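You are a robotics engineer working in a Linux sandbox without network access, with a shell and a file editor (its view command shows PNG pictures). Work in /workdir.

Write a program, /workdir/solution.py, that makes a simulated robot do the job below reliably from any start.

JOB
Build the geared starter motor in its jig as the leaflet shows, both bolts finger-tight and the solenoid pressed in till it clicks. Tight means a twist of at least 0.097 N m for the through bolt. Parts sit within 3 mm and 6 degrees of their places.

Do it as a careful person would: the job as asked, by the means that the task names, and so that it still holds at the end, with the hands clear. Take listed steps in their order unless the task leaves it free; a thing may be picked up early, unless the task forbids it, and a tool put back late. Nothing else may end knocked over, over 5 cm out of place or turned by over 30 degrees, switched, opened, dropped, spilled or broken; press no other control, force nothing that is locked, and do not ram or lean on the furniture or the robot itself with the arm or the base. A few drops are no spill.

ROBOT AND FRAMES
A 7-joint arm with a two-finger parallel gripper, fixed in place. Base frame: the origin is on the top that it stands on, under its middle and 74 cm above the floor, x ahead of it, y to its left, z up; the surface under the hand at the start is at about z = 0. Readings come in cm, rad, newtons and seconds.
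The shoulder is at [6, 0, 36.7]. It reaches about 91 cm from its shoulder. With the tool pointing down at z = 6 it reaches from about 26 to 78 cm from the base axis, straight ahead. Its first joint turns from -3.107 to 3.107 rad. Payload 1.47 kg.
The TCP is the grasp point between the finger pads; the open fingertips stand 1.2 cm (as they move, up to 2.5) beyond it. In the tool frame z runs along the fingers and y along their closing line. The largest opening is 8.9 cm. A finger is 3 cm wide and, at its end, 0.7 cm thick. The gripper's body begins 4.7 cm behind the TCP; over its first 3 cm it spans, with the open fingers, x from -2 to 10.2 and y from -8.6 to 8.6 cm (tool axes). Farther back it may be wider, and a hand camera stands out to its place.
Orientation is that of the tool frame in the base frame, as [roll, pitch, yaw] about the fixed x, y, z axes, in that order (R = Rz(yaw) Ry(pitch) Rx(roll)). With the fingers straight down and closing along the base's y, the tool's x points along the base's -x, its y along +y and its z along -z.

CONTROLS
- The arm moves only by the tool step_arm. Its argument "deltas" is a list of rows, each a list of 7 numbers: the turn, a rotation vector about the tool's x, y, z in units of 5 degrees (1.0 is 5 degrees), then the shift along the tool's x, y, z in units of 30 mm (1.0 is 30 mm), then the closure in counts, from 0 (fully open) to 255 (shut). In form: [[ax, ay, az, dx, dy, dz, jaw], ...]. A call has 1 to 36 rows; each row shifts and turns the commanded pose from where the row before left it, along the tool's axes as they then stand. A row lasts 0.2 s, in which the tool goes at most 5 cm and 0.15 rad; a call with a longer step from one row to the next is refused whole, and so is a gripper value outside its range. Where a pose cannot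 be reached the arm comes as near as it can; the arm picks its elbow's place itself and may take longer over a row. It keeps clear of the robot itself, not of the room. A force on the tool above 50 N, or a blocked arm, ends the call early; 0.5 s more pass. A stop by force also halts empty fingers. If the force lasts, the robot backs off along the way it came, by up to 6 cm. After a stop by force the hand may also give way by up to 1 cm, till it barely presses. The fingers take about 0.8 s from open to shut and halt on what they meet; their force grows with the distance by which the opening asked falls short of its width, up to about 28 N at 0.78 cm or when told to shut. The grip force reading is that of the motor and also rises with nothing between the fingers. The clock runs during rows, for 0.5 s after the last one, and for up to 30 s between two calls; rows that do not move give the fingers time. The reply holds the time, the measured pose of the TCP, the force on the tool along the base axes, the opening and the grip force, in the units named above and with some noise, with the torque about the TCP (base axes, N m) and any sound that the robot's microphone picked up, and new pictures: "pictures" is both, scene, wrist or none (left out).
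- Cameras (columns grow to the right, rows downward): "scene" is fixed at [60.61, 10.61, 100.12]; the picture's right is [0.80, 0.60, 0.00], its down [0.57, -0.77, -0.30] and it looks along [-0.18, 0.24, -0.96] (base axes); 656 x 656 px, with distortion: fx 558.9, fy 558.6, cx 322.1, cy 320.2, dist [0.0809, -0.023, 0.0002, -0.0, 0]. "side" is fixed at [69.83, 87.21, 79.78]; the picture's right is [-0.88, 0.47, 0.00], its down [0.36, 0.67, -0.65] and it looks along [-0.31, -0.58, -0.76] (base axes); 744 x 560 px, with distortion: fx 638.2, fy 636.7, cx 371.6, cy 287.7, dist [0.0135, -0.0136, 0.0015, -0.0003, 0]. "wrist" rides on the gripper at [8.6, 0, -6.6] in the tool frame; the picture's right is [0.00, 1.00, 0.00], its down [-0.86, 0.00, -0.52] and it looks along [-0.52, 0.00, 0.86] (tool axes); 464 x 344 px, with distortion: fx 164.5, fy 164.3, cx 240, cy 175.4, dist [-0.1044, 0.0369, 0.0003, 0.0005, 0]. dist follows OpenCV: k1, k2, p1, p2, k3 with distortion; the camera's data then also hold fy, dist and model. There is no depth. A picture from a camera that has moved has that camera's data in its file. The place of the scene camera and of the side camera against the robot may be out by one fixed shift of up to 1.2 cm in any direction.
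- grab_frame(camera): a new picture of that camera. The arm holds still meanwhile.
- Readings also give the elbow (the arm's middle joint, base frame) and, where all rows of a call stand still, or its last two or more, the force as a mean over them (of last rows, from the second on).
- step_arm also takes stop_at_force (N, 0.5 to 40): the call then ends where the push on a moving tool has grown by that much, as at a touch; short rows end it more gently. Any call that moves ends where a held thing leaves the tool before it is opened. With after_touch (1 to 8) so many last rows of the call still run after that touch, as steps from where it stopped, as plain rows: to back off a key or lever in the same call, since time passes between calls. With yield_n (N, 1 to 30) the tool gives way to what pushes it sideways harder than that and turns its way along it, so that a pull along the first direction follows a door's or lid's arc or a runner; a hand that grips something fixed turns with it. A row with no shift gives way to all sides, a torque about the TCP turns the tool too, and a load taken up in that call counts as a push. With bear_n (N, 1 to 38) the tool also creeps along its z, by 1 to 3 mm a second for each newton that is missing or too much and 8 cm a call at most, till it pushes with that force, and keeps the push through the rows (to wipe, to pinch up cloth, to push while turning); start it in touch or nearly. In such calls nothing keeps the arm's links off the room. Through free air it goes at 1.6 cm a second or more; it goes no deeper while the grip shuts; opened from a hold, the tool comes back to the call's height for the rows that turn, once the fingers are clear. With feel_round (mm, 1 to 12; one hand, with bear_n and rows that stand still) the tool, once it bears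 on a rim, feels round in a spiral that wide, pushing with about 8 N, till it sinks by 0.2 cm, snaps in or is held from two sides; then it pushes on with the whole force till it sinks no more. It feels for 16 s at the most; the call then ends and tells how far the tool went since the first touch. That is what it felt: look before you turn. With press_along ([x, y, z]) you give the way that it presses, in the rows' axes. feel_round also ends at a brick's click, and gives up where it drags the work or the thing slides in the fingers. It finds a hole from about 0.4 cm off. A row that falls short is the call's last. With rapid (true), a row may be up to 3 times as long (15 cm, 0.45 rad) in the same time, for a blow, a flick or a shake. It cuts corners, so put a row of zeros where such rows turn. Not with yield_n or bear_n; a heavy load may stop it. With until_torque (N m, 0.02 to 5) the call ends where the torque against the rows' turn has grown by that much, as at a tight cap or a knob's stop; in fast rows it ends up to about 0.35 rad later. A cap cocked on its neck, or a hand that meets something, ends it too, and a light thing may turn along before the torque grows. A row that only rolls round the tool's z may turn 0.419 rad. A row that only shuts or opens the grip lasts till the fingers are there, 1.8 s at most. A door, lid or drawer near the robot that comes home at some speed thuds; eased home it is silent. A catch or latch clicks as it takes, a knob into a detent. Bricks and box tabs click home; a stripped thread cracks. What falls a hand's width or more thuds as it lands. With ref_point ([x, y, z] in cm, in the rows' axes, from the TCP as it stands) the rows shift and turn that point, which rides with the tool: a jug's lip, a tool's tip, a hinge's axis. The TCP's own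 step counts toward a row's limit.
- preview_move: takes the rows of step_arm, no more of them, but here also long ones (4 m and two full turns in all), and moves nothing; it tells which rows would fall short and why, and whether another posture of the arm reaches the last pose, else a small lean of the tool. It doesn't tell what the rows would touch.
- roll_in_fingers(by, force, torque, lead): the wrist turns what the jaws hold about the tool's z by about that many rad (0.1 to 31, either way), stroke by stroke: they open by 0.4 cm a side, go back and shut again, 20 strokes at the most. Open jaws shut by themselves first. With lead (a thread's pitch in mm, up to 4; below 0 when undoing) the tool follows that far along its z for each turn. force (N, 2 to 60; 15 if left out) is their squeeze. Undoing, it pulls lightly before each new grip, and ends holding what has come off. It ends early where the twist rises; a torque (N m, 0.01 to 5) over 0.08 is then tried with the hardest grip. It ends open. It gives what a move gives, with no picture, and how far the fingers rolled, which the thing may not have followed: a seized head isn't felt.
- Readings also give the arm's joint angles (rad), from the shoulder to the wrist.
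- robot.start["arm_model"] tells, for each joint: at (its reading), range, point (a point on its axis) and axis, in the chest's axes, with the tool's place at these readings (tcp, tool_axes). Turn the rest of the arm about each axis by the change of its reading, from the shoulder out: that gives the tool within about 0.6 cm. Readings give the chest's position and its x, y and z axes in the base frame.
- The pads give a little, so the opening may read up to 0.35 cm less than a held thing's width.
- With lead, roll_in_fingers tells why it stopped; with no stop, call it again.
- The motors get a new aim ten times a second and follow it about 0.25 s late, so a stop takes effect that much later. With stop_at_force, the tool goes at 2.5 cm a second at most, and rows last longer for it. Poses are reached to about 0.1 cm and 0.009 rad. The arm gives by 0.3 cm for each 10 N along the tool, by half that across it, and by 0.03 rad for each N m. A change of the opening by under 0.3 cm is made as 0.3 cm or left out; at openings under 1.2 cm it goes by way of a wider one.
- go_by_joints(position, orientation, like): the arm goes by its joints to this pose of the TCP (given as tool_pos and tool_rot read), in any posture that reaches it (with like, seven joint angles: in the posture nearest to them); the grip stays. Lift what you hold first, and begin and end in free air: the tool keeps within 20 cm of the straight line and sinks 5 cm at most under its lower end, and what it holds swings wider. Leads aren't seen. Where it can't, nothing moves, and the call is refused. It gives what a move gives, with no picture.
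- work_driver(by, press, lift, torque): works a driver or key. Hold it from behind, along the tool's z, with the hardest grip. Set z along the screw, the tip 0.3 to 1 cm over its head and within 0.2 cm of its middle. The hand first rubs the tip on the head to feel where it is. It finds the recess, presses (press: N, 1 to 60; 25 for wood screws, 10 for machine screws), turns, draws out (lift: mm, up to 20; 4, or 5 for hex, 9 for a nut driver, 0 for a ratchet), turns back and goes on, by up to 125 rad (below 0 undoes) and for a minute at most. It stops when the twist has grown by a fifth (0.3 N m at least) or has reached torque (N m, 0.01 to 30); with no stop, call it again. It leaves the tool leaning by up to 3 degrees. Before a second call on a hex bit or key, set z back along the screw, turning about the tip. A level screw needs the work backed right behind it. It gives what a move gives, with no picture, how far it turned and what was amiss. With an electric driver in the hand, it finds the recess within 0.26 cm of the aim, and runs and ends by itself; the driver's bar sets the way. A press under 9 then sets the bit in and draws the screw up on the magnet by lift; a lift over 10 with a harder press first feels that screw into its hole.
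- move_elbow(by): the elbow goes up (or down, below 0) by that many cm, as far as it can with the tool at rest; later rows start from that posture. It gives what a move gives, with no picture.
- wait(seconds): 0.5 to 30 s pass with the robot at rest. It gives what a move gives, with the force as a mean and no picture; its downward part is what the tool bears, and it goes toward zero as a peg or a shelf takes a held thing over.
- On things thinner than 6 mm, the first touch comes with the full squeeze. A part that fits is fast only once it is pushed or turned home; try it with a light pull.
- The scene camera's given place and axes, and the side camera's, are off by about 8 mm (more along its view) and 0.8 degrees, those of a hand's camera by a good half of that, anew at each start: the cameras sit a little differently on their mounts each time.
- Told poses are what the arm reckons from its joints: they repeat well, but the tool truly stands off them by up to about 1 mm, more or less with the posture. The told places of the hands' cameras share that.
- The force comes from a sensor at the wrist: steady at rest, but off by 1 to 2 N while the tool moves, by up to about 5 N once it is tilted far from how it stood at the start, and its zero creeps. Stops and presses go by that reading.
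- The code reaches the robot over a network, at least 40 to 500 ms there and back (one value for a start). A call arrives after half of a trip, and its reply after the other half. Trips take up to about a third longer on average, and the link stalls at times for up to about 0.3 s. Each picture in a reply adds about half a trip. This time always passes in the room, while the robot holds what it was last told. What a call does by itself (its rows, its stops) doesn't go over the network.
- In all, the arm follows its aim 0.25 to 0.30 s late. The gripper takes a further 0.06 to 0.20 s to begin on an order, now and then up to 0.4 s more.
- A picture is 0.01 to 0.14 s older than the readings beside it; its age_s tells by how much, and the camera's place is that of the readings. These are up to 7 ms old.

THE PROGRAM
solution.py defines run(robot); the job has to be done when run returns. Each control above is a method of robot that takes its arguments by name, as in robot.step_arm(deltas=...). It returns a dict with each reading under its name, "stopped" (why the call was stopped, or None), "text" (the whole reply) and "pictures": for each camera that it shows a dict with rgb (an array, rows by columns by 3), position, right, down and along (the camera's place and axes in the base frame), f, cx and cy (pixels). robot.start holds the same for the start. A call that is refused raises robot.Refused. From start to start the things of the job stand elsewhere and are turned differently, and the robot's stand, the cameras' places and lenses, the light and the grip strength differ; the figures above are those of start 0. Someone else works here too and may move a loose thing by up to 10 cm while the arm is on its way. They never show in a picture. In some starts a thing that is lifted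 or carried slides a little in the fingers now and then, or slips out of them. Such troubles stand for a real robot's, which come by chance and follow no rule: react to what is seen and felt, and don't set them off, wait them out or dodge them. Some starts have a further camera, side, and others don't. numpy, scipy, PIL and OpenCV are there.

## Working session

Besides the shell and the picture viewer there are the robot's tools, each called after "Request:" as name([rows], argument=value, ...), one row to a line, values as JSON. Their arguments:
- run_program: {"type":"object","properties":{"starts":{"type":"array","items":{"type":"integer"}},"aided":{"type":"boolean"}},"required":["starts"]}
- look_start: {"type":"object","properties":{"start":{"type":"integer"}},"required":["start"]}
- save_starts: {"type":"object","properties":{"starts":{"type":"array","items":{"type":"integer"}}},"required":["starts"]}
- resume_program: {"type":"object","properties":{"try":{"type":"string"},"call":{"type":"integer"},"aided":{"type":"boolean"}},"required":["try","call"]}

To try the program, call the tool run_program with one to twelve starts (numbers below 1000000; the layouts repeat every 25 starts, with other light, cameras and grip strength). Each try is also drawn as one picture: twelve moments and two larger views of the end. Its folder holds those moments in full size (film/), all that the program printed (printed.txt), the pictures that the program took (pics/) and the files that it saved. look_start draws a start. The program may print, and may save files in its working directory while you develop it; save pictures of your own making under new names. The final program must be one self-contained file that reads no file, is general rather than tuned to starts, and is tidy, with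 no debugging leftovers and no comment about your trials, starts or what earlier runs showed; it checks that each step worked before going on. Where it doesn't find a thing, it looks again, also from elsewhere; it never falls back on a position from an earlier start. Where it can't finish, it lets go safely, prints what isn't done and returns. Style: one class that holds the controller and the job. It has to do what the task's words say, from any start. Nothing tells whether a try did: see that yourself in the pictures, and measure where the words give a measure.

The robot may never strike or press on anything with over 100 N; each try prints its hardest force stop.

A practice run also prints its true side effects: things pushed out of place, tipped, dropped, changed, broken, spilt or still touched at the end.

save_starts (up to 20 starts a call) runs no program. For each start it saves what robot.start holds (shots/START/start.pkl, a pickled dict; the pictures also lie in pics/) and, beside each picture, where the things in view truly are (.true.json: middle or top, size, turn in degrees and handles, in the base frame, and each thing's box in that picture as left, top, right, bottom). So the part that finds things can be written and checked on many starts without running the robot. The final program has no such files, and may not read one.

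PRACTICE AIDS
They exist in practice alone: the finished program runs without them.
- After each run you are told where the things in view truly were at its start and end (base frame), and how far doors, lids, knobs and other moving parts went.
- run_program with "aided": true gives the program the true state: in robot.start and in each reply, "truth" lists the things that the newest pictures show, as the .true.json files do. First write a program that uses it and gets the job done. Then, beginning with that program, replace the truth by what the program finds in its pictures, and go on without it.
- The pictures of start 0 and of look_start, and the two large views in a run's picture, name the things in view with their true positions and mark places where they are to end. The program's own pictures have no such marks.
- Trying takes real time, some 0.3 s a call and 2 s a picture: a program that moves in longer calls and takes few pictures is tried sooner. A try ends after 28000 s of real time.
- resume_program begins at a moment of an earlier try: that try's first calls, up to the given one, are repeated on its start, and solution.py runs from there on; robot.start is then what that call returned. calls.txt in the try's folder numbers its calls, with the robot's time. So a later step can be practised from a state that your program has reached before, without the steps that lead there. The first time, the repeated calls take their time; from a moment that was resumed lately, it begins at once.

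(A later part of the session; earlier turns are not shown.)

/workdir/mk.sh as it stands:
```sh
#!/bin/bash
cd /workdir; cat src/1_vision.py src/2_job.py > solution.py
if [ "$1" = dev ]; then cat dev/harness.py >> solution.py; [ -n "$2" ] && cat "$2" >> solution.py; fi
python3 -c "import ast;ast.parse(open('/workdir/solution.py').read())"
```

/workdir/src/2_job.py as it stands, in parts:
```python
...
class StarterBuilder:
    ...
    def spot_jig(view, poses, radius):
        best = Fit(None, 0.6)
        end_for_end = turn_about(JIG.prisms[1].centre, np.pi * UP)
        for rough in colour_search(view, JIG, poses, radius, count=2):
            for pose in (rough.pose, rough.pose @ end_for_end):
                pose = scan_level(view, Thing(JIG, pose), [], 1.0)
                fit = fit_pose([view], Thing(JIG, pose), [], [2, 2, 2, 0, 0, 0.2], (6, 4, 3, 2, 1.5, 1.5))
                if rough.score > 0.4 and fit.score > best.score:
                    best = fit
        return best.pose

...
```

```bash
cd /workdir && sed -n 401,760p src/2_job.py; cat dev/harness.py; cat dev/sum.sh
```

```text
    def see_carrier(self, view):
        """The turn of the drive shaft, which spins freely with the planets on it."""
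        names = list(self.built)
        shaft = self.built['drive shaft']
        planets = [disc(0.82, 6.0, 7.0, BRASS, at=(inverse(shaft) @ self.built[name])[:2, 3])
                   for name in names[1:]]
        shape, others = model(*SHAFT.prisms, *planets), self.things(*names)
        spun = scan_yaw(view, Thing(shape, self.jig @ shaft @ turn(z=-0.54)), others, 1.1)
        kept, spun = (fit_pose([view], Thing(shape, pose), others, [0.02, 0.02, 0.01, 0, 0, 0.05],
                               (2, 1.5, 1.5)) for pose in (self.jig @ shaft, spun))
        fit = spun if spun.score > kept.score + 0.05 else kept
        return turn(z=yaw_of(inverse(self.jig @ shaft) @ fit.pose) * (fit.score > 0.55))

    def search(self, part):
        """Looks for a part with the fixed cameras, then from near by with the hand's."""
        def found():
            return any(seen.model is part.model for seen in self.loose)

        for angle in (0.0, -0.9, 0.9):
            self.park(angle)
            for camera in self.robot.start['pictures']:
                if camera != 'wrist' and not found():
                    self.survey(self.aligned_overview(camera))
            if found():
                return
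        raise Trouble(f'the {part.name} was not found')

    # ---- picking up

    def seat_of(self, part):
        """Where the part belongs, in the jig's frame."""
        number = int(part.name[-1]) - 1 if part.name[-1].isdigit() else 0
        x = y = 0.0
        if part.model is PLANET:
            outward = heading(self.outward)
            x, y, _ = PINS[np.argsort(-PINS @ outward)[number]]
        elif part.model is BOLT:
            x = BOLT_SPAN * (1 - 2 * number)
        elif part.model is SOLENOID:
            y = SOCKET_Y
        return shift(x, y, part.seat)

    def plan_place(self, part, in_hand):
        """The part's seat, turned so that the hand has the most room, and that room."""
        seat, things = self.seat_of(part), self.things('held')
        points = hand_points(part.width + 0.8)
        best = Fit(None, -np.inf)
        count = part.folds or 24
        for angle in np.arange(count) * 2 * np.pi / count:
            tool = self.jig @ seat @ turn(z=angle) @ inverse(in_hand)
            if reachable(tool) and reachable(raised(tool, part.lead + 2)):
                room = clearance(apply(raised(tool, 0.25), points), things, 1.0)
                score = room - 0.15 * roll_cost(tool)
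                if score > best.score:
                    best = Fit(seat @ turn(z=angle), score)
        return best

    def plan_grasp(self, part, seen):
        """The tool pose that takes the part with the most room and the least lean."""
        pose, things, points = seen.pose, self.things(seen), hand_points(part.width + 1.6)
        outward = azimuth(pose[:3, 3])
        if part.flats is not None:
            yaws = yaw_of(pose) + part.flats
        elif part.model is SOLENOID:
            yaws = yaw_of(pose) + SQUARE[1::2]
        else:
            yaws = outward + np.arange(24) * np.pi / 12
        options = []
        for degrees in (0, 6, 12, 18, 24, 30, 35, 40, 45, 50):
            for lean in {np.radians(degrees), -np.radians(degrees)}:
                along = part.offset if degrees < 10 else -np.sign(lean) * min(1.35, 0.9 + degrees / 80)
                height = part.tips + abs(np.sin(lean)) * (1.5 + np.sign(lean) * along)
                for yaw in yaws:
                    tool = (pointing_down(apply(pose, height * UP), yaw, lean)
                            @ shift(-along, 0, -fingertip(part.width)))
                    if not all(reachable(raised(tool, up)) for up in (0, 4, 8, 12)):
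                        continue
                    room = min(clearance(apply(raised(tool, up), points), things, 1.5)
                               for up in (0, 3, 6))
                    eye = apply(tool, CAMERA)
                    sight = apply(pose, height * UP) - eye
                    hidden = cast(things, eye, unit(sight[None]), 0.7)[0][0] < np.linalg.norm(sight) - 1.5
                    score = (room + 4 * min(room, 0.5) - 3 * abs(lean) - roll_cost(tool) - 0.8 * hidden
                             - 0.1 * abs(polar(tool)[3] - polar(self.tool)[3]))
                    if room > 0.1:
                        options.append(Fit(tool, score))
            if options and max(fit.score for fit in options) > 3.0 - 3 * np.radians(degrees):
                break
        for option in sorted(options, key=lambda fit: -fit.score):
            if self.plan_place(part, inverse(option.pose) @ pose).score > 0:
                return option.pose
        raise Trouble(f'the hand cannot get at the {part.name}')

    def choose(self, part):
        """The likeliest of the loose parts of that kind that the hand can take, and the grasp."""
        if not any(seen.model is part.model for seen in self.loose):
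            self.search(part)
        options = [seen for seen in self.loose if seen.model is part.model]
        options.sort(key=lambda seen: apart(seen.pose, self.tool) / 10 * (seen.score > 1) - 4 * seen.score)
        for seen in options[:-1]:
            try:
                return seen, self.plan_grasp(part, seen)
            except Trouble:
                continue
        return options[-1], self.plan_grasp(part, options[-1])

    def pick(self, part):
        self.jaw = jaw_for(part.width + 1.6)
        if abs(self.reply['joint angles'][2]) > 1.3:
            self.unwind()
        seen, grasp = self.choose(part)
        for _ in range(6):
            top = max(middle_of(seen)[2] + height_of(part.model) / 2 + 2, CARRY_HEIGHT)
            hover = raised(grasp, top - apply(grasp, fingertip(part.width) * UP)[2])
            self.travel(hover)
            above = self.look()
            self.confirm(above, part, seen)
            self.review(above, seen.pose)
            seen, grasp = self.choose(part)
            if apart(grasp, self.tool) < 1.5 and np.linalg.norm(spin_of(inverse(grasp) @ self.tool)) < 0.3:
                break
        else:
            raise Trouble(f'the {part.name} is not seen clearly')
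        hover = raised(grasp, self.tool[2, 3] - grasp[2, 3])
        if not self.follow([hover, grasp], 2.5, stop_at_force=5):
            raise Trouble(f'the fingers met something beside the {part.name}')
        near, thing, others = self.look(), Thing(*seen[:2]), self.things(seen)
        keyed, in_view = bool(period_of(part)), share_in_view(near, thing, others) > 0.25
        sigmas = [0.2, 0.2, 0.06, 0, 0, 0.1 * keyed]
        if in_view and fit_pose([near], thing, others, sigmas).score < 0.4:
            raise Trouble(f'the {part.name} is not between the fingers')
        pose = fit_pose([above, near][:1 + in_view], thing, others, sigmas).pose
        self.grip(-1)
        view = self.look()
        if abs(self.opening - part.width) > 0.35:
            raise Trouble(f'the fingers did not close on the {part.name}')
        self.forget(seen)
        pose = shift(*-self.tool[:3, 1] * apply(inverse(self.tool) @ pose, part.tips * UP)[1]) @ pose
        if part.flats is not None:
            pose = pose @ turn(z=wrap(yaw_of(inverse(pose) @ self.tool), period_of(part)))
        fit = fit_pose([view], Thing(part.model, pose), others, [0.1, 0.1, 0.01, 0.01, 0.01, 0.05 * keyed])
        self.held, self.taken_from = part, seen.pose
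        self.in_hand = inverse(self.tool) @ (fit.pose if in_view and fit.score > 0.4 else pose)
        if not self.follow([raised(self.aim, up) for up in (0.2, 0.6, 1.2, 6.0)], 8.0):
            raise Trouble(f'the {part.name} did not come up')

    def check_grip(self):
        if self.opening < self.held.width - 0.45:
            raise Trouble(f'the {self.held.name} has slipped')

    def see_held(self, view):
        """Finds how the part sits in the fingers now."""
        self.check_grip()
        part, others = self.held, self.things('held')
        keyed = bool(period_of(part))
        thing = Thing(part.model, self.tool @ self.in_hand)
        pinch = self.tool @ shift(*apply(self.in_hand, (part.tips + 0.4) * UP))
        fit = fit_pose([view], thing, others, [0.1, 0.1, 0.01, 0.01, 0.01, 0.05 * keyed], frame=pinch)
        slides = [pinch @ shift(x, 0, z) @ turn(y=angle) @ inverse(pinch)
                  for x in np.arange(-0.72, 0.73, 0.08) for z in np.arange(-0.4, 0.9, 0.08)
                  for angle in np.arange(-0.3, 0.31, 0.03)]
        slid = fit_pose([view], thing._replace(pose=edge_scan(view, thing, others, slides)), others,
                        [0.3, 0.1, 0.3, 0.01, 0.1, 0.1 * keyed], frame=pinch)
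        before, after = (project(view, apply(pose, part.model.points)) for pose in (fit.pose, slid.pose))
        if slid.score > fit.score + 0.1 and np.linalg.norm(after - before, axis=1).max() > 2:
            fit = slid
        if fit.score < 0.4:
            raise Trouble(f'the {part.name} is not seen in the fingers')
        self.in_hand = inverse(self.tool) @ fit.pose

    # ---- putting in

    def line_up(self, part, seat):
        """Looks from over the seat. Gives the tool's pose in line with the pin or hole that
        the part meets first, and its pose with the part in its seat."""
        view = self.look()
        self.see_held(view)
        self.see_jig(view)
        entry = seat[:3, 3]
        if part.model is PLANET:
            entry = apply(self.see_carrier(view), entry)
        elif part.model is BOLT:
            cover = self.see_built(view, PARTS['end cover'])
            entry = apply(cover.pose @ inverse(self.built['end cover']), entry + part.lead * UP)
        home = seat @ inverse(self.in_hand)
        return self.jig @ shift(*(entry - seat[:3, 3])[:2]) @ home, self.jig @ home

    def lower(self, entry, home, lead):
        """Lowers the held part till it bears. Where it is stopped short, it tries a little to
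        each side. Returns how far over its seat it stands."""
        way = [raised(entry, lead + 0.4), raised(entry, lead - 0.55), raised(home, lead - 0.8),
               raised(home, -0.5)]
        probes, lowest, aside, centre = [], np.inf, np.zeros(3), np.zeros(3)
        while True:
            self.follow([shift(*aside) @ pose for pose in way if pose[2, 3] < self.aim[2, 3]],
                        1.1, stop_at_force=8)
            self.check_grip()
            gap = self.tool[2, 3] - home[2, 3]
            if gap < lowest - 0.35:
                probes, lowest, centre = PROBES[1:], gap, aside
            if gap < 0.15 or not probes:
                return gap
            aside = centre + probes.pop(0)
            start = raised(entry if gap > lead - 0.55 else home, gap + 0.3)
            self.follow([raised(self.aim, 0.3), shift(*aside) @ start], 2.0)

    def let_go(self, part, pose):
        """Opens the fingers a little and draws them up off the part."""
        self.grip(self.opening + 0.8)
        self.held = None
        top = apply(pose, part.model.points)[:, 2].max()
        low = apply(self.tool, hand_points(self.opening))[:, 2].min()
        self.follow([raised(self.aim, 0.5), raised(self.aim, max(top - low, 0) + 2.0)], 5.0)

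    def place(self, part):
        for _ in range(3):
            seat = self.plan_place(part, self.in_hand).pose
            if seat is None:
                raise Trouble(f'the {part.name} cannot be put in as it is held')
            self.travel(raised(self.jig @ seat @ inverse(self.in_hand), part.lead + 2.0))
            entry, home = self.line_up(part, seat)
            if apart(entry, self.tool) < 0.6 and np.linalg.norm(spin_of(inverse(entry) @ self.tool)) < 0.06:
                break
        self.follow([raised(entry, part.lead + 0.6)], 4.0)
        if self.lower(entry, home, part.lead) > 0.3:
            raise Trouble(f'the {part.name} does not go into its seat')
        self.let_go(part, self.jig @ seat)
        self.built[part.name] = seat
        self.check_seated(part)

    def check_seated(self, part):
        view = self.look()
        self.see_jig(view)
        seat, fit = self.built[part.name], self.see_built(view, part)
        off = np.linalg.norm(middle_of(Thing(part.model, fit.pose)) - middle_of(Thing(part.model, seat)))
        error = inverse(seat) @ fit.pose
        if fit.score < 0.45 or off > 0.3 or tilt_of(error) > 0.08 or part.folds and abs(yaw_of(error)) > 0.08:
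            del self.built[part.name]
            if fit.score >= 0.45:
                self.loose.append(Sighting(part.model, self.jig @ fit.pose, 2.0))
            raise Trouble(f'the {part.name} does not sit in its place')

    def recover(self):
        """Gets the hand empty and up after a step that did not work."""
        part = self.held
        if part and self.opening > part.width - 0.45:
            self.follow([raised(self.aim, 1.0)], 2.0)
            home = self.taken_from @ inverse(self.in_hand)
            self.travel(raised(home, 7.0))
            self.lower(home, home, 6.0)
            self.let_go(part, self.taken_from)
            self.loose.append(Sighting(part.model, self.taken_from, 2.0))
        else:
            self.held = None
            if self.jaw == 255:
                self.grip(self.opening + 1.0)
            self.follow([raised(self.aim, max(1.0, 20 - self.tool[2, 3]))], 6.0)
            self.review(self.look(), self.tool)

    def install(self, part):
        for _ in range(4):
            try:
                self.pick(part)
                self.place(part)
                return
            except Trouble as trouble:
                print(f'Trying again, as {trouble}.')
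                self.recover()
        raise Trouble(f'the {part.name} could not be put in')

    # ---- fastening

    def reach_for(self, part, opening, height, yaws):
        """Brings the open fingers, pointing straight down, to a height on a part in the jig."""
        def over(pose, up):
            tools = [pointing_down(apply(pose, (height + up) * UP), yaw_of(pose) + yaw)
                     @ shift(z=-fingertip(opening)) for yaw in yaws]
            return min(tools, key=lambda tool: abs(polar(tool)[3]))

        self.jaw = jaw_for(opening)
        self.travel(over(self.jig @ self.built[part.name], 2.8))
        view = self.look()
        self.see_jig(view)
        fit = self.see_built(view, part)
        if fit.score < 0.35:
            raise Trouble(f'the {part.name} is not seen in its place')
        pose = self.jig @ shift(*self.built[part.name][:3, 3]) @ turn(z=yaw_of(fit.pose))
        self.travel(over(pose, 2.0))
        if not self.follow([over(pose, 0.0)], 2.5, stop_at_force=6):
            raise Trouble(f'the fingers met something at the {part.name}')

    def screw(self, bolt, angle, torque):
        """Turns a bolt in by an angle at the most. Returns how far it went till it took the
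        torque twice in a row, or None if it did not."""
        self.reach_for(bolt, bolt.width + 1.2, bolt.tips + 0.1, HEXAGON)
        turned, stops = 0.0, 0
        while turned < angle - 0.2 and stops < 2:
            reply = self.note(self.robot.roll_in_fingers(
                by=min(angle - turned, 1.5 if stops else 17.0), force=15, torque=torque, lead=PITCH_MM))
            turned += max(reply['fingers rolled'], 0.05)
            if reply['stopped'] and 'twist' not in reply['stopped']:
                break
            stops = stops + 1 if reply['stopped'] else 0
        self.jaw = jaw_for(bolt.width + 1.2)
        self.follow([raised(self.aim, 3.0)], 5.0)
        pose = self.built[bolt.name]
        depth = min(turned / (2 * np.pi) * PITCH_MM / 10, pose[2, 3] - bolt.seat + THREAD_LENGTH)
        self.built[bolt.name] = raised(pose, -depth)
        return turned if stops == 2 else None

    def tighten_bolts(self):
        """Runs both bolts down before either is tight, as one alone would cock the cover."""
        self.screw(BOLTS[1], 33.5, TIGHT_TORQUE)
        for bolt, angle in ((BOLTS[0], 45.0), (BOLTS[1], 12.0), (BOLTS[0], 4.0)):
            if self.screw(bolt, angle, TIGHT_TORQUE) is None:
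                raise Trouble(f'{bolt.name} does not get tight')

    def press_home(self, part):
        """Presses on the solenoid with the fingertips, harder and harder, till it clicks."""
        if self.clicked:
            return
        self.reach_for(part, 1.3, height_of(part.model) + 0.4, SQUARE[1::2])
        start = self.aim
        self.follow([raised(start, -1.8)], 1.0, stop_at_force=5)
        for _ in range(14):
            if self.clicked or np.linalg.norm(self.reply['wrist_force']) > 43:
                break
            self.follow([raised(self.aim, -0.18)], 1.0)
        self.follow([raised(start, 3.0)], 4.0)
        if not self.clicked:
            raise Trouble(f'the {part.name} did not click')

    def build(self):
        if self.jig is None:
            self.find_jig()
            self.calibrate_hand_camera()
        for part in PARTS.values():
            if part.model is SOLENOID:
                self.tighten_bolts()
                self.clicked = False
            if part.name not in self.built:
                self.install(part)
        self.press_home(PARTS['solenoid'])
        self.check_seated(PARTS['solenoid'])
        self.park()


def run(robot):
    StarterBuilder(robot).build()


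# ================================================================== DEV HARNESS
import pickle, traceback, functools, os, time
np.set_printoptions(precision=3, suppress=True, linewidth=220)
_SKIP = ('t', 'tool_pos', 'tool_rot', 'wrist_force', 'torque', 'grip_width', 'gripper_force', 'joint angles', 'elbow', 'chest position', 'chest axes', 'taken', 'mean force')
_G = dict(n=0, truth=None, b=None, views=[], pic=0)
def _p6(T):
    l = swing(UP, T[:3, 2]); return np.r_[T[:3, 3], np.degrees(l[:2]), np.degrees(yaw_of(turn(*-l) @ T))].round(2)
class _Log:
    def __init__(s, r): s.r = r; s.start = r.start; s.Refused = r.Refused
    def __getattr__(s, name):
        f = getattr(s.r, name)
        def g(**k):
            try: o = f(**k)
            except s.Refused as e:
                print('   REFUSED', name, e); _G['n'] += 1; raise
            _G['n'] += 1
            if o.get('pictures'): _G['pic'] = _G['n']
            if o.get('truth') and o.get('pictures'): _G['truth'] = o['truth']
            a = {x: (len(y) if x == 'deltas' else np.round(y, 2).tolist() if isinstance(y, (list, float)) else y) for x, y in k.items() if x not in ('like', 'position', 'orientation')}
            ex = [l for l in o['text'].split('\n') if l.split(':')[0] not in _SKIP and not l.startswith('joints allow')]
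            if 'tool_pos' in o:
                print(f"  #{_G['n']} t{o['t']} {name[:4]}", *[f'{x[:4]}={y}' for x, y in a.items()], 'p', o['tool_pos'], 'F', o['wrist_force'], 'Tz', o['torque'][2], 'w', o['grip_width'], o['gripper_force'], 'e', round(o['elbow'][2]), *[x.split(': the force on the tool changed by')[0] for x in ex])
            else: print(f"  #{_G['n']}", name, a, *ex)
            return o
        return g
def _wrapf(name, after):
    f = globals()[name]
    @functools.wraps(f)
    def g(*a, **k):
        r = f(*a, **k); after(r, *a, **k); return r
    globals()[name] = g
def _wrapm(name, after=None, before=None):
    f = getattr(StarterBuilder, name, None)
    if f is None: return
    def g(s, *a, **k):
        if before: before(s, *a, **k)
        try: r = f(s, *a, **k)
        except Trouble as e:
            if not getattr(e, 'told', 0): print('!! TROUBLE in', name, ':', e); e.told = 1
            raise
        if after: after(s, r, *a, **k)
        return r
    setattr(StarterBuilder, name, g)
def _mname(m):
    return next((p.name.rstrip(' 123') for p in PARTS.values() if p.model is m), 'jig' if m is JIG else '?')
def _fit_after(r, views, thing, others, sigmas, *a, **k):
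    if views[0].focal[0] > 300 or _G.get('quiet'): return
    n = _mname(thing.model); tr = ''
    c = apply(r.pose, (0, 0, thing.model.points[:, 2].max() / 2))
    T = [t for t in (_G['truth'] or []) if t['name'] == n]
    if T:
        t = min(T, key=lambda t: np.linalg.norm(c - t['centre'])); tr = f"truth {t['centre']} foot {t['foot_top_z'][0]} yaw {t['yaw']} tilt {t['tilt']}"
    print(f"    fit {n} {r.score:.2f}", _p6(r.pose), 'd', (r.pose[:3, 3] - thing.pose[:3, 3]).round(2), tr)
    _G['views'].append((_G['pic'], n, r.pose, r.score))
_wrapf('fit_pose', _fit_after)
_wrapf('calibrate', lambda r, *a: print('CAL mount', r[0][:3, 3], Rotation.from_matrix(r[0][:3, :3]).as_rotvec(), 'jig', _p6(r[1]), 'err', round(r[2], 3)))
_PICS = {}
def _state(s):
    d = {k: (v.copy() if isinstance(v, (dict, set, list)) else v) for k, v in s.__dict__.items() if k not in ('robot', 'reply', 'fixed', 'held', 'loose')}
    d['loose'] = [(_mname(x.model), *x[1:]) for x in s.loose]
    d['fixed'] = [t.pose for t in s.fixed]; d['held'] = s.held and s.held.name
    return d
def _keep(s, v, *a, **k):
    _PICS[_G['n']] = dict(pose=v.pose, focal=v.focal, centre=v.centre, dist=v.dist, png=cv2.imencode('.png', v.image.astype(np.uint8))[1], wrist=bool(v.hand), state=_state(s), truth=_G['truth'])
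_wrapm('look', _keep); _wrapm('overview', _keep)
_STATES = {}
def _mark(tag):
    def f(s, part=None, *a, **k):
        print(f"== {tag} {part.name if part else ''} after call {_G['n']}"); _STATES[_G['n']] = _state(s)
    return f
for _n in ('pick', 'place', 'recover', 'screw', 'press_home', 'put_back', 'search', 'set_upright'): _wrapm(_n, before=_mark(_n))
_wrapm('see_held', lambda s, r, *a, **k: print('    in hand', _p6(turn(x=np.pi) @ s.in_hand)))
_wrapm('plan_grasp', lambda s, r, *a, **k: print('    grasp', polar(r)))
def _loose(s, r, *a, **k):
    now = [(_mname(x.model), *_p6(x.pose).round(1).tolist(), round(x.score, 2)) for x in s.loose]; old = _G.get('loose', []); _G['loose'] = now
    df = lambda A, B: [a for a in A if not any(a[0] == b[0] and abs(a[1] - b[1]) + abs(a[2] - b[2]) < 3 for b in B)]
    if df(now, old) or df(old, now): print('LOOSE +', df(now, old), '-', df(old, now))
def _loose0(s, *a, **k): _G['loose'] = [(_mname(x.model), *_p6(x.pose).round(1).tolist(), round(x.score, 2)) for x in s.loose]
def _quiet(name):
    f = getattr(StarterBuilder, name)
    def g(s, *a, **k):
        q = _G.get('quiet', 0); _G['quiet'] = 1
        if not q: _loose0(s)
        try: return f(s, *a, **k)
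        finally:
            _G['quiet'] = q
            if not q: _loose(s, None)
    setattr(StarterBuilder, name, g)
_quiet('survey'); _quiet('review'); _quiet('calibrate_hand_camera')
def _true_in_hand(s, *a, **k):
    if not s.held: return
    c = middle_of(Thing(s.held.model, s.tool @ s.in_hand)); T = [t for t in _G['truth'] or [] if s.held.name.startswith(t['name'])]
    if T:
        t = min(T, key=lambda t: np.linalg.norm(c - t['centre'])); d = (t['centre'] - c) @ s.tool[:3, :3]
        if np.linalg.norm(d) > .22 or 1 < t['tilt'] < 179: print('!! SLID', s.held.name, 'call', _G['n'], d.round(2), 'tilt', t['tilt'])
_wrapm('see_held', before=_true_in_hand)
_wrapm('lower', lambda s, r, e, h, *a, **k: print('    GAP', round(r, 2), 'off', (s.tool[:2, 3] - h[:2, 3]).round(2)))
_wrapm('see_built', lambda s, r, v, p, *a, **k: print('    SEEN', p.name, _p6(r.pose), round(r.score, 2)))
_wrapm('see_carrier', lambda s, r, *a, **k: print('    carrier', round(np.degrees(yaw_of(r)), 1), [t['yaw'] for t in _G['truth'] or [] if t['name'] == 'drive shaft']))
def _restore(b, d):
    d = dict(d); b.held = PARTS.get(d.pop('held')); b.loose = [Sighting(next(p.model for p in PARTS.values() if p.name.startswith(x[0])), *x[1:]) for x in d.pop('loose')]; [d.pop(k, 0) for k in ('tool', 'opening', 'aim', 'free_moves')]
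    b.fixed = [Thing(m, p) for m, p in zip((STAND, RACKS, LEAFLET), d.pop('fixed'))]; b.__dict__.update(d)
def _main(b): b.build()
def run(robot):
    b = StarterBuilder(_Log(robot)); _G['b'] = b; t0 = time.process_time()
    try: _main(b)
    except Exception: print('!! CRASH', *[l for l in traceback.format_exc().split('\n') if '^^' not in l and '~~' not in l][-8:], sep='\n')
    finally:
        pickle.dump(dict(pics=_PICS, fits=_G['views'], states=_STATES), open('dbg.pkl', 'wb'))
    print('END cpu', round(time.process_time() - t0)); print(' ' * 3000)
#!/bin/bash
# sum.sh 015 016 ... : short digest of runs
for r in "$@"; do for d in /workdir/runs/${r}_*; do echo "### $(basename $d)"
grep -E "^!!|^LOOSE|^Trying|^Not|^== (search|set_up)|REFUSED|heard|left the|^END|Error|^  File|hardest at .* stopped" $d/printed.txt | grep -v "^LOOSE + \[('end cover.*('brush plate" | sed 's/  */ /g' | cut -c1-${W:-230} | head -${N:-14}
echo "gaps $(grep GAP $d/printed.txt | awk '{printf "%s ",$2}') | probes $(awk '/^== place/{n=0} /stop=8/{n++} /GAP/{printf "%d ",n}' $d/printed.txt)"
done; done
```

```bash
cd /workdir && sed -i 's/best = Fit(None, 0.6)/best = Fit(None, 0.68)/' src/2_job.py && ./mk.sh dev && grep -n "heard" runs/01[23]*/printed.txt | head -3 | cut -c1-300
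```

```text
runs/013_start7/printed.txt:49:  #32 t655.1 step delt=1 p [47.37, -10.59, 11.09] F [-7.8, 2.4, 15.4] Tz 0.01 w 3.99 27.7 e 63 heard: snap
```

Request:
run_program(starts=[1,2,3,4,5,6,8,9], aided=true)

```text
start 1: the program ran to its end; ended at 909 s after 280 calls; force stops 1, the hardest at 50 N; side effects: none; picture: runs/017_start1/film.png
truly, at the start (base frame, cm): drive shaft middle [72.7, 19.2, 3.5], turned 82.0 degrees; planet gear middle [24.6, -16.9, 0.5], turned -15.0 degrees; planet gear middle [30.0, 7.2, 0.5], turned 167.0 degrees; planet gear middle [42.7, 21.4, 0.5], turned -125.0 degrees; ring gear middle [59.1, 1.4, 1.2], turned -130.0 degrees; gear shield middle [40.7, -23.7, 0.7], turned 142.0 degrees; armature middle [50.0, 22.2, 7.6], turned 45.0 degrees; field casing middle [30.3, -6.6, 4.1], turned -118.0 degrees; brush plate middle [50.7, -6.7, 0.7], turned 143.0 degrees; end cover middle [11.8, -17.8, 1.6], turned 10.0 degrees; through bolt middle [63.4, 22.2, 6.3], turned 45.0 degrees; through bolt middle [58.9, 26.7, 6.3], turned 45.0 degrees; solenoid middle [61.0, 11.1, 7.9], turned 45.0 degrees; leaflet middle [30.8, 31.1, 13.3], turned 37.0 degrees
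truly, at the end (base frame, cm): drive shaft middle [41.8, 6.4, 4.5], turned 54.0 degrees; planet gear middle [41.6, 5.0, 7.5], turned 106.0 degrees; planet gear middle [40.7, 7.2, 7.5], turned 150.0 degrees; planet gear middle [43.0, 6.9, 7.5], turned 73.0 degrees; ring gear middle [41.8, 6.3, 7.2], turned -56.0 degrees; gear shield middle [41.8, 6.3, 8.8], turned -175.0 degrees; armature middle [41.8, 6.4, 11.9], turned 29.0 degrees; field casing middle [41.8, 6.3, 10.1], turned -88.0 degrees; brush plate middle [41.8, 6.4, 14.8], turned -135.0 degrees; end cover middle [41.7, 6.4, 16.1], turned 44.0 degrees; through bolt middle [38.9, 3.5, 11.3], turned -13.0 degrees; through bolt middle [44.5, 9.2, 11.3], turned -33.0 degrees; solenoid middle [61.0, 11.1, 7.9], turned 45.0 degrees; leaflet middle [30.8, 31.1, 13.3], turned 37.0 degrees

start 2: the program ran to its end; ended at 242 s after 101 calls; force stops 0; side effects: none; picture: runs/017_start2/film.png
truly, at the start (base frame, cm): drive shaft middle [65.1, 2.4, 3.5], turned 170.0 degrees; planet gear middle [55.3, 7.0, 0.5], turned 93.0 degrees; planet gear middle [40.4, -11.7, 0.5], turned 110.0 degrees; planet gear middle [40.6, 16.9, 0.5], turned 21.0 degrees; ring gear middle [30.7, -16.9, 1.2], turned -149.0 degrees; gear shield middle [35.4, -23.8, 0.7], turned 58.0 degrees; armature middle [50.0, 22.2, 7.6], turned 45.0 degrees; field casing middle [21.0, -8.3, 4.1], turned 131.0 degrees; brush plate middle [48.1, -8.8, 0.7], turned -76.0 degrees; end cover middle [11.8, -20.2, 1.6], turned -172.0 degrees; through bolt middle [63.4, 22.2, 6.3], turned 45.0 degrees; through bolt middle [58.9, 26.7, 6.3], turned 45.0 degrees; solenoid middle [61.0, 11.1, 7.9], turned 45.0 degrees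; leaflet middle [31.1, 31.3, 13.3], turned 42.0 degrees
truly, at the end (base frame, cm): drive shaft middle [41.8, 6.4, 4.5], turned -74.0 degrees; planet gear middle [43.1, 6.8, 7.5], turned 79.0 degrees; planet gear middle [41.6, 0.2, 1.3], turned -173.0 degrees; planet gear middle [37.9, 11.6, 1.3], turned -74.0 degrees; ring gear middle [30.7, -16.9, 1.2], turned -149.0 degrees; gear shield middle [35.4, -23.8, 0.7], turned 58.0 degrees; armature middle [50.0, 22.2, 7.6], turned 45.0 degrees; field casing middle [21.0, -8.3, 4.1], turned 131.0 degrees; brush plate middle [48.1, -8.8, 0.7], turned -76.0 degrees; end cover middle [11.8, -20.2, 1.6], turned -172.0 degrees; through bolt middle [63.4, 22.2, 6.3], turned 45.0 degrees; through bolt middle [58.9, 26.7, 6.3], turned 45.0 degrees; solenoid middle [61.0, 11.1, 7.9], turned 45.0 degrees; leaflet middle [31.1, 31.3, 13.3], turned 42.0 degrees

start 3: the program ran to its end; ended at 803 s after 225 calls; force stops 0; side effects: none; picture: runs/017_start3/film.png
truly, at the start (base frame, cm): drive shaft middle [27.8, -25.8, 3.5], turned 162.0 degrees; planet gear middle [38.4, -62.6, 0.5], turned 106.0 degrees; planet gear middle [34.5, -30.0, 0.5], turned 118.0 degrees; planet gear middle [16.3, -25.5, 0.5], turned -30.0 degrees; ring gear middle [35.1, -40.4, 1.2], turned -29.0 degrees; gear shield middle [30.8, -68.4, 0.7], turned -100.0 degrees; armature middle [14.7, -19.0, 7.6], turned 90.0 degrees; field casing middle [11.2, -54.3, 4.1], turned -76.0 degrees; brush plate middle [34.5, -53.4, 0.7], turned -154.0 degrees; end cover middle [17.0, -70.1, 1.6], turned 162.0 degrees; through bolt middle [24.2, -9.5, 6.3], turned 90.0 degrees; through bolt middle [17.8, -9.5, 6.3], turned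 90.0 degrees; solenoid middle [30.3, -19.0, 7.9], turned 90.0 degrees
truly, at the end (base frame, cm): drive shaft middle [20.0, -36.0, 4.5], turned -149.0 degrees; planet gear middle [20.7, -34.8, 7.5], turned 48.0 degrees; planet gear middle [18.7, -36.1, 7.5], turned -106.0 degrees; planet gear middle [20.7, -37.2, 7.5], turned -149.0 degrees; ring gear middle [20.0, -36.0, 7.2], turned -88.0 degrees; gear shield middle [20.0, -36.0, 8.8], turned -99.0 degrees; armature middle [20.0, -36.0, 11.9], turned 90.0 degrees; field casing middle [20.0, -36.1, 10.1], turned -60.0 degrees; brush plate middle [20.0, -36.0, 14.8], turned -180.0 degrees; end cover middle [20.0, -36.0, 16.1], turned 89.0 degrees; through bolt middle [20.0, -40.0, 11.3], turned 45.0 degrees; through bolt middle [20.0, -32.0, 11.3], turned 14.0 degrees; solenoid middle [30.3, -19.0, 7.9], turned 90.0 degrees; leaflet middle [-8.2, -44.9, 13.3], turned 99.0 degrees

start 4: the program ran to its end; ended at 301 s after 118 calls; force stops 0; side effects: none; picture: runs/017_start4/film.png
truly, at the start (base frame, cm): drive shaft middle [55.1, 1.4, 3.5], turned 134.0 degrees; planet gear middle [35.6, -6.2, 0.5], turned 166.0 degrees; planet gear middle [33.3, -21.9, 0.5], turned 122.0 degrees; planet gear middle [76.5, -12.1, 0.5], turned -51.0 degrees; ring gear middle [60.1, -11.4, 1.2], turned 71.0 degrees; gear shield middle [67.8, -16.6, 0.7], turned 84.0 degrees; armature middle [27.4, -6.6, 7.6], turned 135.0 degrees; field casing middle [50.5, -31.1, 4.1], turned 85.0 degrees; brush plate middle [67.4, -33.3, 0.7], turned -86.0 degrees; end cover middle [58.5, -45.4, 1.6], turned 56.0 degrees; through bolt middle [27.4, 6.9, 6.3], turned 135.0 degrees; through bolt middle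 [22.8, 2.3, 6.3], turned 135.0 degrees; solenoid middle [38.4, 4.4, 7.9], turned 135.0 degrees; leaflet middle [27.2, -37.3, 13.3], turned 129.0 degrees
truly, at the end (base frame, cm): drive shaft middle [43.1, -14.9, 4.5], turned 135.0 degrees; planet gear middle [42.2, -15.9, 7.5], turned 68.0 degrees; planet gear middle [44.4, -15.2, 7.5], turned -42.0 degrees; planet gear middle [76.5, -12.1, 0.5], turned -51.0 degrees; ring gear middle [60.1, -11.4, 1.2], turned 71.0 degrees; gear shield middle [67.8, -16.6, 0.7], turned 84.0 degrees; armature middle [27.4, -6.6, 7.6], turned 135.0 degrees; field casing middle [50.5, -31.1, 4.1], turned 85.0 degrees; brush plate middle [67.4, -33.3, 0.7], turned -86.0 degrees; end cover middle [58.5, -45.4, 1.6], turned 56.0 degrees; through bolt middle [27.4, 6.9, 6.3], turned 135.0 degrees; through bolt middle [22.8, 2.3, 6.3], turned 135.0 degrees; solenoid middle [38.4, 4.4, 7.9], turned 135.0 degrees

start 5: the program ran to its end; ended at 836 s after 233 calls; force stops 0; side effects: none; picture: runs/017_start5/film.png
truly, at the start (base frame, cm): drive shaft middle [45.9, 57.2, 3.5], turned -163.0 degrees; planet gear middle [26.9, 17.2, 0.5], turned -77.0 degrees; planet gear middle [41.2, 35.9, 0.5], turned 27.0 degrees; planet gear middle [15.7, 36.5, 0.5], turned 154.0 degrees; ring gear middle [47.1, 21.6, 1.2], turned -1.0 degrees; gear shield middle [30.5, 1.0, 0.7], turned -29.0 degrees; armature middle [19.7, 51.0, 7.6], turned 90.0 degrees; field casing middle [19.5, 14.0, 4.1], turned -31.0 degrees; brush plate middle [38.2, 23.6, 0.7], turned 61.0 degrees; end cover middle [43.3, 9.5, 1.6], turned 24.0 degrees; through bolt middle [29.2, 60.5, 6.3], turned 90.0 degrees; through bolt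 middle [22.8, 60.5, 6.3], turned 90.0 degrees; solenoid middle [35.3, 51.0, 7.9], turned 90.0 degrees; leaflet middle [-0.5, 45.0, 13.3], turned 97.0 degrees
truly, at the end (base frame, cm): ring gear middle [25.1, 34.0, 7.2], turned 28.0 degrees; gear shield middle [25.1, 34.0, 8.8], turned 30.0 degrees; armature middle [25.1, 34.0, 11.9], turned 74.0 degrees; field casing middle [25.1, 34.0, 10.1], turned 15.0 degrees; brush plate middle [25.0, 34.0, 14.9], turned 180.0 degrees; end cover middle [25.0, 34.0, 16.1], turned 89.0 degrees; through bolt middle [25.0, 30.0, 11.3], turned 107.0 degrees; through bolt middle [25.0, 38.0, 11.3], turned 49.0 degrees; solenoid middle [35.3, 51.0, 7.9], turned 90.0 degrees; leaflet middle [-0.5, 45.0, 13.3], turned 97.0 degrees

start 6: the program ran to its end; ended at 436 s after 204 calls; force stops 0; side effects: none; picture: runs/017_start6/film.png
truly, at the start (base frame, cm): drive shaft middle [35.8, 13.5, 3.5], turned 81.0 degrees; planet gear middle [34.8, 4.6, 0.5], turned 90.0 degrees; planet gear middle [30.4, 1.4, 0.5], turned -142.0 degrees; planet gear middle [52.5, 38.2, 0.5], turned 66.0 degrees; ring gear middle [25.9, 11.3, 1.2], turned 34.0 degrees; gear shield middle [52.9, 13.7, 0.7], turned -42.0 degrees; armature middle [24.7, 46.0, 7.6], turned 90.0 degrees; field casing middle [19.5, 1.0, 4.1], turned 51.0 degrees; brush plate middle [48.1, 29.6, 0.7], turned 101.0 degrees; end cover middle [39.1, -5.7, 1.6], turned 179.0 degrees; through bolt middle [34.2, 55.5, 6.3], turned 90.0 degrees; through bolt middle [27.8, 55.5, 6.3], turned 90.0 degrees; solenoid middle [40.3, 46.0, 7.9], turned 90.0 degrees
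truly, at the end (base frame, cm): drive shaft middle [30.0, 29.0, 4.5], turned 90.0 degrees; planet gear middle [30.7, 30.2, 7.5], turned -16.0 degrees; planet gear middle [30.7, 27.9, 7.5], turned -35.0 degrees; planet gear middle [28.6, 29.1, 7.5], turned 24.0 degrees; ring gear middle [30.0, 29.1, 7.2], turned 50.0 degrees; gear shield middle [30.0, 29.1, 8.8], turned -11.0 degrees; armature middle [30.0, 29.1, 11.9], turned 75.0 degrees; field casing middle [30.1, 29.1, 10.1], turned 97.0 degrees; brush plate middle [30.1, 29.1, 14.9], turned -180.0 degrees; end cover middle [30.0, 29.1, 16.1], turned -90.0 degrees; through bolt middle [34.2, 55.5, 6.3], turned 90.0 degrees; through bolt middle [27.8, 55.5, 6.3], turned 90.0 degrees; solenoid middle [40.3, 46.0, 7.9], turned 90.0 degrees; leaflet middle [9.6, 39.6, 13.3], turned 95.0 degrees; scrap tray middle [28.5, 91.0, 1.8], turned 90.0 degrees

start 8: the program ran to its end; ended at 515 s after 265 calls; force stops 0; side effects: none; picture: runs/017_start8/film.png
truly, at the start (base frame, cm): drive shaft middle [31.8, 34.8, 3.5], turned 168.0 degrees; planet gear middle [68.7, 27.3, 0.5], turned 107.0 degrees; planet gear middle [73.6, 29.9, 0.5], turned -32.0 degrees; planet gear middle [67.1, 15.8, 0.5], turned -165.0 degrees; ring gear middle [34.7, 48.1, 1.2], turned -113.0 degrees; gear shield middle [43.8, 52.6, 0.7], turned 24.0 degrees; armature middle [24.0, 24.7, 7.6], turned -180.0 degrees; field casing middle [71.0, 49.6, 4.1], turned 45.0 degrees; brush plate middle [52.2, 23.6, 0.7], turned -109.0 degrees; end cover middle [59.0, 40.9, 1.6], turned -141.0 degrees; through bolt middle [14.5, 34.2, 6.3], turned -180.0 degrees; through bolt middle [14.5, 27.8, 6.3], turned -180.0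 degrees; solenoid middle [24.0, 40.3, 7.9], turned -180.0 degrees; leaflet middle [37.5, 0.8, 13.3], turned -167.0 degrees
truly, at the end (base frame, cm): field casing middle [40.9, 30.1, 10.1], turned 45.0 degrees; brush plate middle [41.0, 30.1, 14.9], turned -90.0 degrees; end cover middle [41.0, 30.1, 16.1], turned -180.0 degrees; through bolt middle [37.0, 30.0, 11.9], turned 139.0 degrees; through bolt middle [14.6, 27.7, 6.3], turned -171.0 degrees; solenoid middle [24.0, 40.3, 7.9], turned -180.0 degrees

start 9: the program ran to its end; ended at 365 s after 161 calls; force stops 0; side effects: none; picture: runs/017_start9/film.png
truly, at the start (base frame, cm): drive shaft middle [44.1, 39.3, 3.5], turned -168.0 degrees; planet gear middle [21.4, 43.3, 0.5], turned 147.0 degrees; planet gear middle [16.5, 23.1, 0.5], turned -12.0 degrees; planet gear middle [35.2, -4.7, 0.5], turned -34.0 degrees; ring gear middle [40.8, 17.7, 1.2], turned 153.0 degrees; gear shield middle [42.3, 7.3, 0.7], turned 75.0 degrees; armature middle [19.7, 51.0, 7.6], turned 90.0 degrees; field casing middle [23.5, 19.5, 4.1], turned -97.0 degrees; brush plate middle [33.1, 6.4, 0.7], turned 77.0 degrees; end cover middle [20.5, 5.9, 1.6], turned -76.0 degrees; through bolt middle [29.2, 60.5, 6.3], turned 90.0 degrees; through bolt middle [22.8, 60.5, 6.3], turned 90.0 degrees; solenoid middle [35.3, 51.0, 7.9], turned 90.0 degrees; leaflet middle [2.4, 44.8, 13.3], turned 87.0 degrees
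truly, at the end (base frame, cm): drive shaft middle [25.0, 34.0, 4.5], turned -33.0 degrees; planet gear middle [21.4, 43.3, 0.5], turned 147.0 degrees; planet gear middle [23.7, 34.1, 7.5], turned -27.0 degrees; planet gear middle [25.7, 35.2, 7.5], turned 137.0 degrees; ring gear middle [40.8, 17.7, 1.2], turned 153.0 degrees; gear shield middle [42.3, 7.3, 0.7], turned 75.0 degrees; armature middle [19.7, 51.0, 7.6], turned 90.0 degrees; field casing middle [23.5, 19.5, 4.1], turned -97.0 degrees; brush plate middle [33.1, 6.4, 0.7], turned 77.0 degrees; end cover middle [20.5, 5.9, 1.6], turned -76.0 degrees; through bolt middle [29.2, 60.5, 6.3], turned 90.0 degrees; through bolt middle [22.8, 60.5, 6.3], turned 90.0 degrees; solenoid middle [35.3, 51.0, 7.9], turned 90.0 degrees; leaflet middle [2.4, 44.8, 13.3], turned 87.0 degrees
```

```bash
cd /workdir && N=16 dev/sum.sh 017
```

```text
### 017_start1
LOOSE + [('armature', 49.9, 22.2, 2.7, 0.0, 0.0, 45.2, 0.9), ('solenoid', 61.0, 11.2, 4.1, 0.0, 0.0, 45.2, 0.9), ('through bolt', 58.8, 26.7, 0.0, 0.0, 0.0, 45.2, 0.9), ('through bolt', 63.4, 22.2, 0.0, 0.0, 0.0, 45.2, 0.9), ('end
 #29 t57.1 step delt=7 p [72.66, 19.18, 13.56] F [0.4, 0.2, -0.1] Tz 0.0 w 0.75 2.5 e 47 stopped in row 7: the held thing left the tool; the commanded pose is now the measured one
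!! TROUBLE in pick : the drive shaft did not come up
Trying again, as the drive shaft did not come up.
LOOSE + [('drive shaft', 72.7, 19.3, 0.0, 0.0, 0.0, 81.7, 1.73)] - []
!! SLID planet gear 3 call 88 [-0.2 0.04 0.26] tilt 12
!! SLID armature call 158 [ 0.09 -0.04 -0.04] tilt 2
 #238 t474.2 step delt=21 stop=8 p [38.86, 3.54, 20.08] F [-2.4, 2.2, 0.7] Tz 0.02 w 1.19 27.8 e 66 stops so far: 1, the hardest at 50 N stopped in row 19: the force on the tool passed its limit at 50 N (the readings are from afte
 #240 t476.9 step delt=5 stop=8 p [39.11, 3.44, 20.08] F [-0.3, -0.7, 0.6] Tz 0.01 w 1.19 27.8 e 66 stops so far: 1, the hardest at 50 N stopped in row 5
 #242 t479.4 step delt=5 stop=8 p [38.92, 3.53, 20.06] F [-0.5, -0.6, 0.5] Tz 0.01 w 1.19 27.8 e 66 stops so far: 1, the hardest at 50 N stopped in row 5
 #260 t776.7 roll by=11.0 forc=15 torq=0.17 lead=1.0 p [44.55, 9.23, 19.15] F [0.1, -1.2, -0.1] Tz 0.01 w 1.9 0.1 e 66 stops so far: 1, the hardest at 50 N fingers rolled: 4.381 strokes: 4 stopped: the twist at the wrist rose to t
 #261 t788.3 roll by=1.5 forc=15 torq=0.17 lead=1.0 p [44.56, 9.24, 19.15] F [0.3, -1.0, -0.5] Tz 0.01 w 1.9 0.0 e 66 stops so far: 1, the hardest at 50 N fingers rolled: 0.017 strokes: 2 stopped: the twist at the wrist rose to th
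 #267 t821.4 roll by=12.0 forc=15 torq=0.17 lead=1.0 p [38.89, 3.48, 19.36] F [0.6, -1.2, -0.8] Tz 0.0 w 1.87 0.1 e 66 stops so far: 1, the hardest at 50 N fingers rolled: 3.927 strokes: 4 stopped: the twist at the wrist rose to t
 #268 t833.1 roll by=1.5 forc=15 torq=0.17 lead=1.0 p [38.88, 3.48, 19.35] F [1.0, -1.0, -0.4] Tz 0.01 w 1.87 0.0 e 66 stops so far: 1, the hardest at 50 N fingers rolled: 0.017 strokes: 2 stopped: the twist at the wrist rose to t
 #274 t853.8 roll by=4.0 forc=15 torq=0.17 lead=1.0 p [44.65, 9.26, 19.37] F [0.3, -1.3, 0.0] Tz 0.01 w 1.9 0.0 e 66 stops so far: 1, the hardest at 50 N fingers rolled: 0.017 strokes: 2 stopped: the twist at the wrist rose to the
 #276 t875.0 roll by=2.45 forc=15 torq=0.17 lead=1.0 p [44.65, 9.12, 19.29] F [0.7, -1.0, -0.4] Tz 0.01 w 2.11 0.1 e 66 stops so far: 1, the hardest at 50 N fingers rolled: 0.524 strokes: 2 stopped: the twist at the wrist rose to 
gaps -0.09 -0.12 0.02 0.28 -0.1 -0.05 -0.09 -0.12 -0.16 -0.17 -0.01 0.15  | probes 1 1 1 15 1 1 1 2 1 1 2 4 
### 017_start2
LOOSE + [('armature', 49.8, 22.2, 2.7, 0.0, 0.0, 45.4, 0.9), ('solenoid', 61.0, 11.2, 4.1, 0.0, 0.0, 45.4, 0.9), ('through bolt', 58.7, 26.8, 0.0, 0.0, 0.0, 45.4, 0.9), ('through bolt', 63.3, 22.3, 0.0, 0.0, 0.0, 45.4, 0.9), ('end
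 #64 t144.3 step delt=14 p [41.32, 2.54, 12.66] F [-0.7, -0.2, 0.2] Tz 0.01 w 0.0 22.9 e 66 stopped in row 12: the held thing left the tool; the commanded pose is now the measured one
!! TROUBLE in place : the arm was stopped on its way
Trying again, as the arm was stopped on its way.
 #75 t175.0 step delt=19 p [40.93, 13.67, 12.58] F [-0.8, 0.0, -0.2] Tz 0.0 w 0.0 22.8 e 65 heard: thud stopped in row 12: the held thing left the tool; the commanded pose is now the measured one
!! TROUBLE in place : the arm was stopped on its way
Trying again, as the arm was stopped on its way.
== search planet gear 2 after call 78
!! TROUBLE in search : the planet gear 2 was not found
Trying again, as the planet gear 2 was not found.
== search planet gear 2 after call 90
!! TROUBLE in search : the planet gear 2 was not found
Trying again, as the planet gear 2 was not found.
!! CRASH
 File "solution.py", line 1429, in _main
 File "solution.py", line 1317, in build
gaps -0.04 -0.1  | probes 1 3 
### 017_start3
LOOSE + [('armature', 14.7, -19.0, 2.7, 0.0, 0.0, 90.0, 0.9), ('solenoid', 30.3, -19.0, 4.1, 0.0, 0.0, 90.0, 0.9), ('through bolt', 17.8, -9.5, 0.0, 0.0, 0.0, 90.0, 0.9), ('through bolt', 24.2, -9.5, 0.0, 0.0, 0.0, 90.0, 0.9), ('e
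!! CRASH
 File "solution.py", line 1429, in _main
 File "solution.py", line 1314, in build
 File "solution.py", line 1291, in tighten_bolts
END cpu 32
gaps -0.09 -0.02 -0.01 0.04 -0.04 -0.04 -0.07 -0.08 -0.07 -0.13 -0.08 -0.03  | probes 1 1 1 1 1 1 1 2 1 1 2 2 
### 017_start4
LOOSE + [('armature', 27.3, -6.7, 2.7, 0.0, 0.0, 135.0, 0.9), ('solenoid', 38.4, 4.4, 4.1, 0.0, 0.0, 135.0, 0.9), ('through bolt', 22.8, 2.2, 0.0, 0.0, 0.0, 135.0, 0.9), ('through bolt', 27.3, 6.8, 0.0, 0.0, 0.0, 135.0, 0.9), ('en
== search planet gear 3 after call 67
!! TROUBLE in search : the planet gear 3 was not found
Trying again, as the planet gear 3 was not found.
== search planet gear 3 after call 79
!! TROUBLE in search : the planet gear 3 was not found
Trying again, as the planet gear 3 was not found.
== search planet gear 3 after call 92
!! TROUBLE in search : the planet gear 3 was not found
Trying again, as the planet gear 3 was not found.
== search planet gear 3 after call 105
!! TROUBLE in search : the planet gear 3 was not found
Trying again, as the planet gear 3 was not found.
!! CRASH
 File "solution.py", line 1429, in _main
 File "solution.py", line 1317, in build
gaps -0.06 -0.01 0.05  | probes 1 1 1 
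### 017_start5
LOOSE + [('armature', 19.7, 51.0, 2.7, 0.0, 0.0, 89.9, 0.9), ('solenoid', 35.3, 51.0, 4.1, 0.0, 0.0, 89.9, 0.9), ('through bolt', 22.8, 60.5, 0.0, 0.0, 0.0, 89.9, 0.9), ('through bolt', 29.2, 60.4, 0.0, 0.0, 0.0, 89.9, 0.9), ('end
== search field casing after call 128
LOOSE + [('field casing', 19.5, 14.0, 0.0, 0.0, 0.0, 0.0, 0.46)] - []
!! TROUBLE in pick : the through bolt 2 is not between the fingers
Trying again, as the through bolt 2 is not between the fingers.
!! CRASH
 File "solution.py", line 1429, in _main
 File "solution.py", line 1314, in build
 File "solution.py", line 1291, in tighten_bolts
END cpu 31
gaps -0.08 -0.01 -0.04 -0.02 -0.1 -0.07 -0.07 -0.11 -0.1 -0.12 0.02 0.0  | probes 1 1 1 1 4 1 1 2 1 1 2 2 
### 017_start6
LOOSE + [('armature', 24.8, 46.0, 2.7, 0.0, 0.0, 89.8, 0.9), ('solenoid', 40.4, 45.9, 4.1, 0.0, 0.0, 89.8, 0.9), ('through bolt', 27.9, 55.5, 0.0, 0.0, 0.0, 89.8, 0.9), ('through bolt', 34.3, 55.4, 0.0, 0.0, 0.0, 89.8, 0.9), ('end
!! TROUBLE in pick : the through bolt 1 is not between the fingers
Trying again, as the through bolt 1 is not between the fingers.
!! TROUBLE in pick : the through bolt 1 is not between the fingers
Trying again, as the through bolt 1 is not between the fingers.
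!! TROUBLE in pick : the through bolt 1 is not between the fingers
Trying again, as the through bolt 1 is not between the fingers.
!! TROUBLE in pick : the through bolt 1 is not between the fingers
Trying again, as the through bolt 1 is not between the fingers.
!! CRASH
 File "solution.py", line 1429, in _main
 File "solution.py", line 1317, in build
 File "solution.py", line 1244, in install
END cpu 28
gaps -0.06 -0.01 -0.03 -0.04 -0.0 -0.04 -0.07 -0.08 -0.08 -0.16  | probes 1 2 1 1 1 1 1 2 1 1 
### 017_start8
LOOSE + [('armature', 24.0, 24.7, 2.7, 0.0, 0.0, -179.9, 0.9), ('solenoid', 24.0, 40.3, 4.1, 0.0, 0.0, -179.9, 0.9), ('through bolt', 14.5, 27.8, 0.0, 0.0, 0.0, -179.9, 0.9), ('through bolt', 14.5, 34.2, 0.0, 0.0, 0.0, -179.9, 0.9
 #44 t92.3 step delt=14 p [67.36, 30.94, 12.67] F [-0.1, 0.2, 0.1] Tz 0.0 w 0.0 22.8 e 50 heard: thud stopped in row 7: the held thing left the tool; the commanded pose is now the measured one
!! TROUBLE in place : the arm was stopped on its way
Trying again, as the arm was stopped on its way.
LOOSE + [('planet gear', 70.6, 30.7, 0.0, 0.0, 0.0, 0.0, 1.9)] - []
 #161 t337.7 step delt=6 p [52.07, 23.55, 6.96] F [-0.3, -0.3, 0.4] Tz 0.0 w 1.12 2.0 e 58 stopped in row 5: the held thing left the tool; the commanded pose is now the measured one
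!! TROUBLE in pick : the brush plate did not come up
Trying again, as the brush plate did not come up.
LOOSE + [('brush plate', 52.2, 23.6, 0.0, 0.0, 0.0, 161.5, 1.74)] - []
 #201 t416.7 step delt=7 p [14.48, 27.82, 19.23] F [-0.5, 0.1, 0.5] Tz 0.01 w 0.0 20.2 e 66 stopped in row 7: the held thing left the tool; the commanded pose is now the measured one
!! TROUBLE in pick : the through bolt 1 did not come up
Trying again, as the through bolt 1 did not come up.
== search through bolt 2 after call 219
!! TROUBLE in search : the through bolt 2 was not found
Trying again, as the through bolt 2 was not found.
== search through bolt 2 after call 231
gaps -0.07 0.04 0.01 0.0 -0.11 0.01 -0.03 -0.13 -0.05 -0.1 -0.07  | probes 1 4 1 1 1 1 1 2 1 1 2 
### 017_start9
LOOSE + [('armature', 19.6, 51.0, 2.7, 0.0, 0.0, 90.1, 0.9), ('solenoid', 35.2, 51.0, 4.1, 0.0, 0.0, 90.1, 0.9), ('through bolt', 22.7, 60.5, 0.0, 0.0, 0.0, 90.1, 0.9), ('through bolt', 29.1, 60.5, 0.0, 0.0, 0.0, 90.1, 0.9), ('end
!! TROUBLE in place : the planet gear 1 does not go into its seat
Trying again, as the planet gear 1 does not go into its seat.
!! TROUBLE in place : the planet gear 1 does not go into its seat
Trying again, as the planet gear 1 does not go into its seat.
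!! TROUBLE in pick : the fingers met something beside the planet gear 3
Trying again, as the fingers met something beside the planet gear 3.
!! TROUBLE in pick : the fingers met something beside the planet gear 3
Trying again, as the fingers met something beside the planet gear 3.
!! TROUBLE in pick : the fingers met something beside the planet gear 3
Trying again, as the fingers met something beside the planet gear 3.
!! TROUBLE in pick : the fingers met something beside the planet gear 3
Trying again, as the fingers met something beside the planet gear 3.
!! CRASH
 File "solution.py", line 1429, in _main
 File "solution.py", line 1317, in build
gaps -0.06 0.85 -0.06 0.71 -0.03 0.01 -0.03  | probes 1 11 12 11 12 1 1 
```

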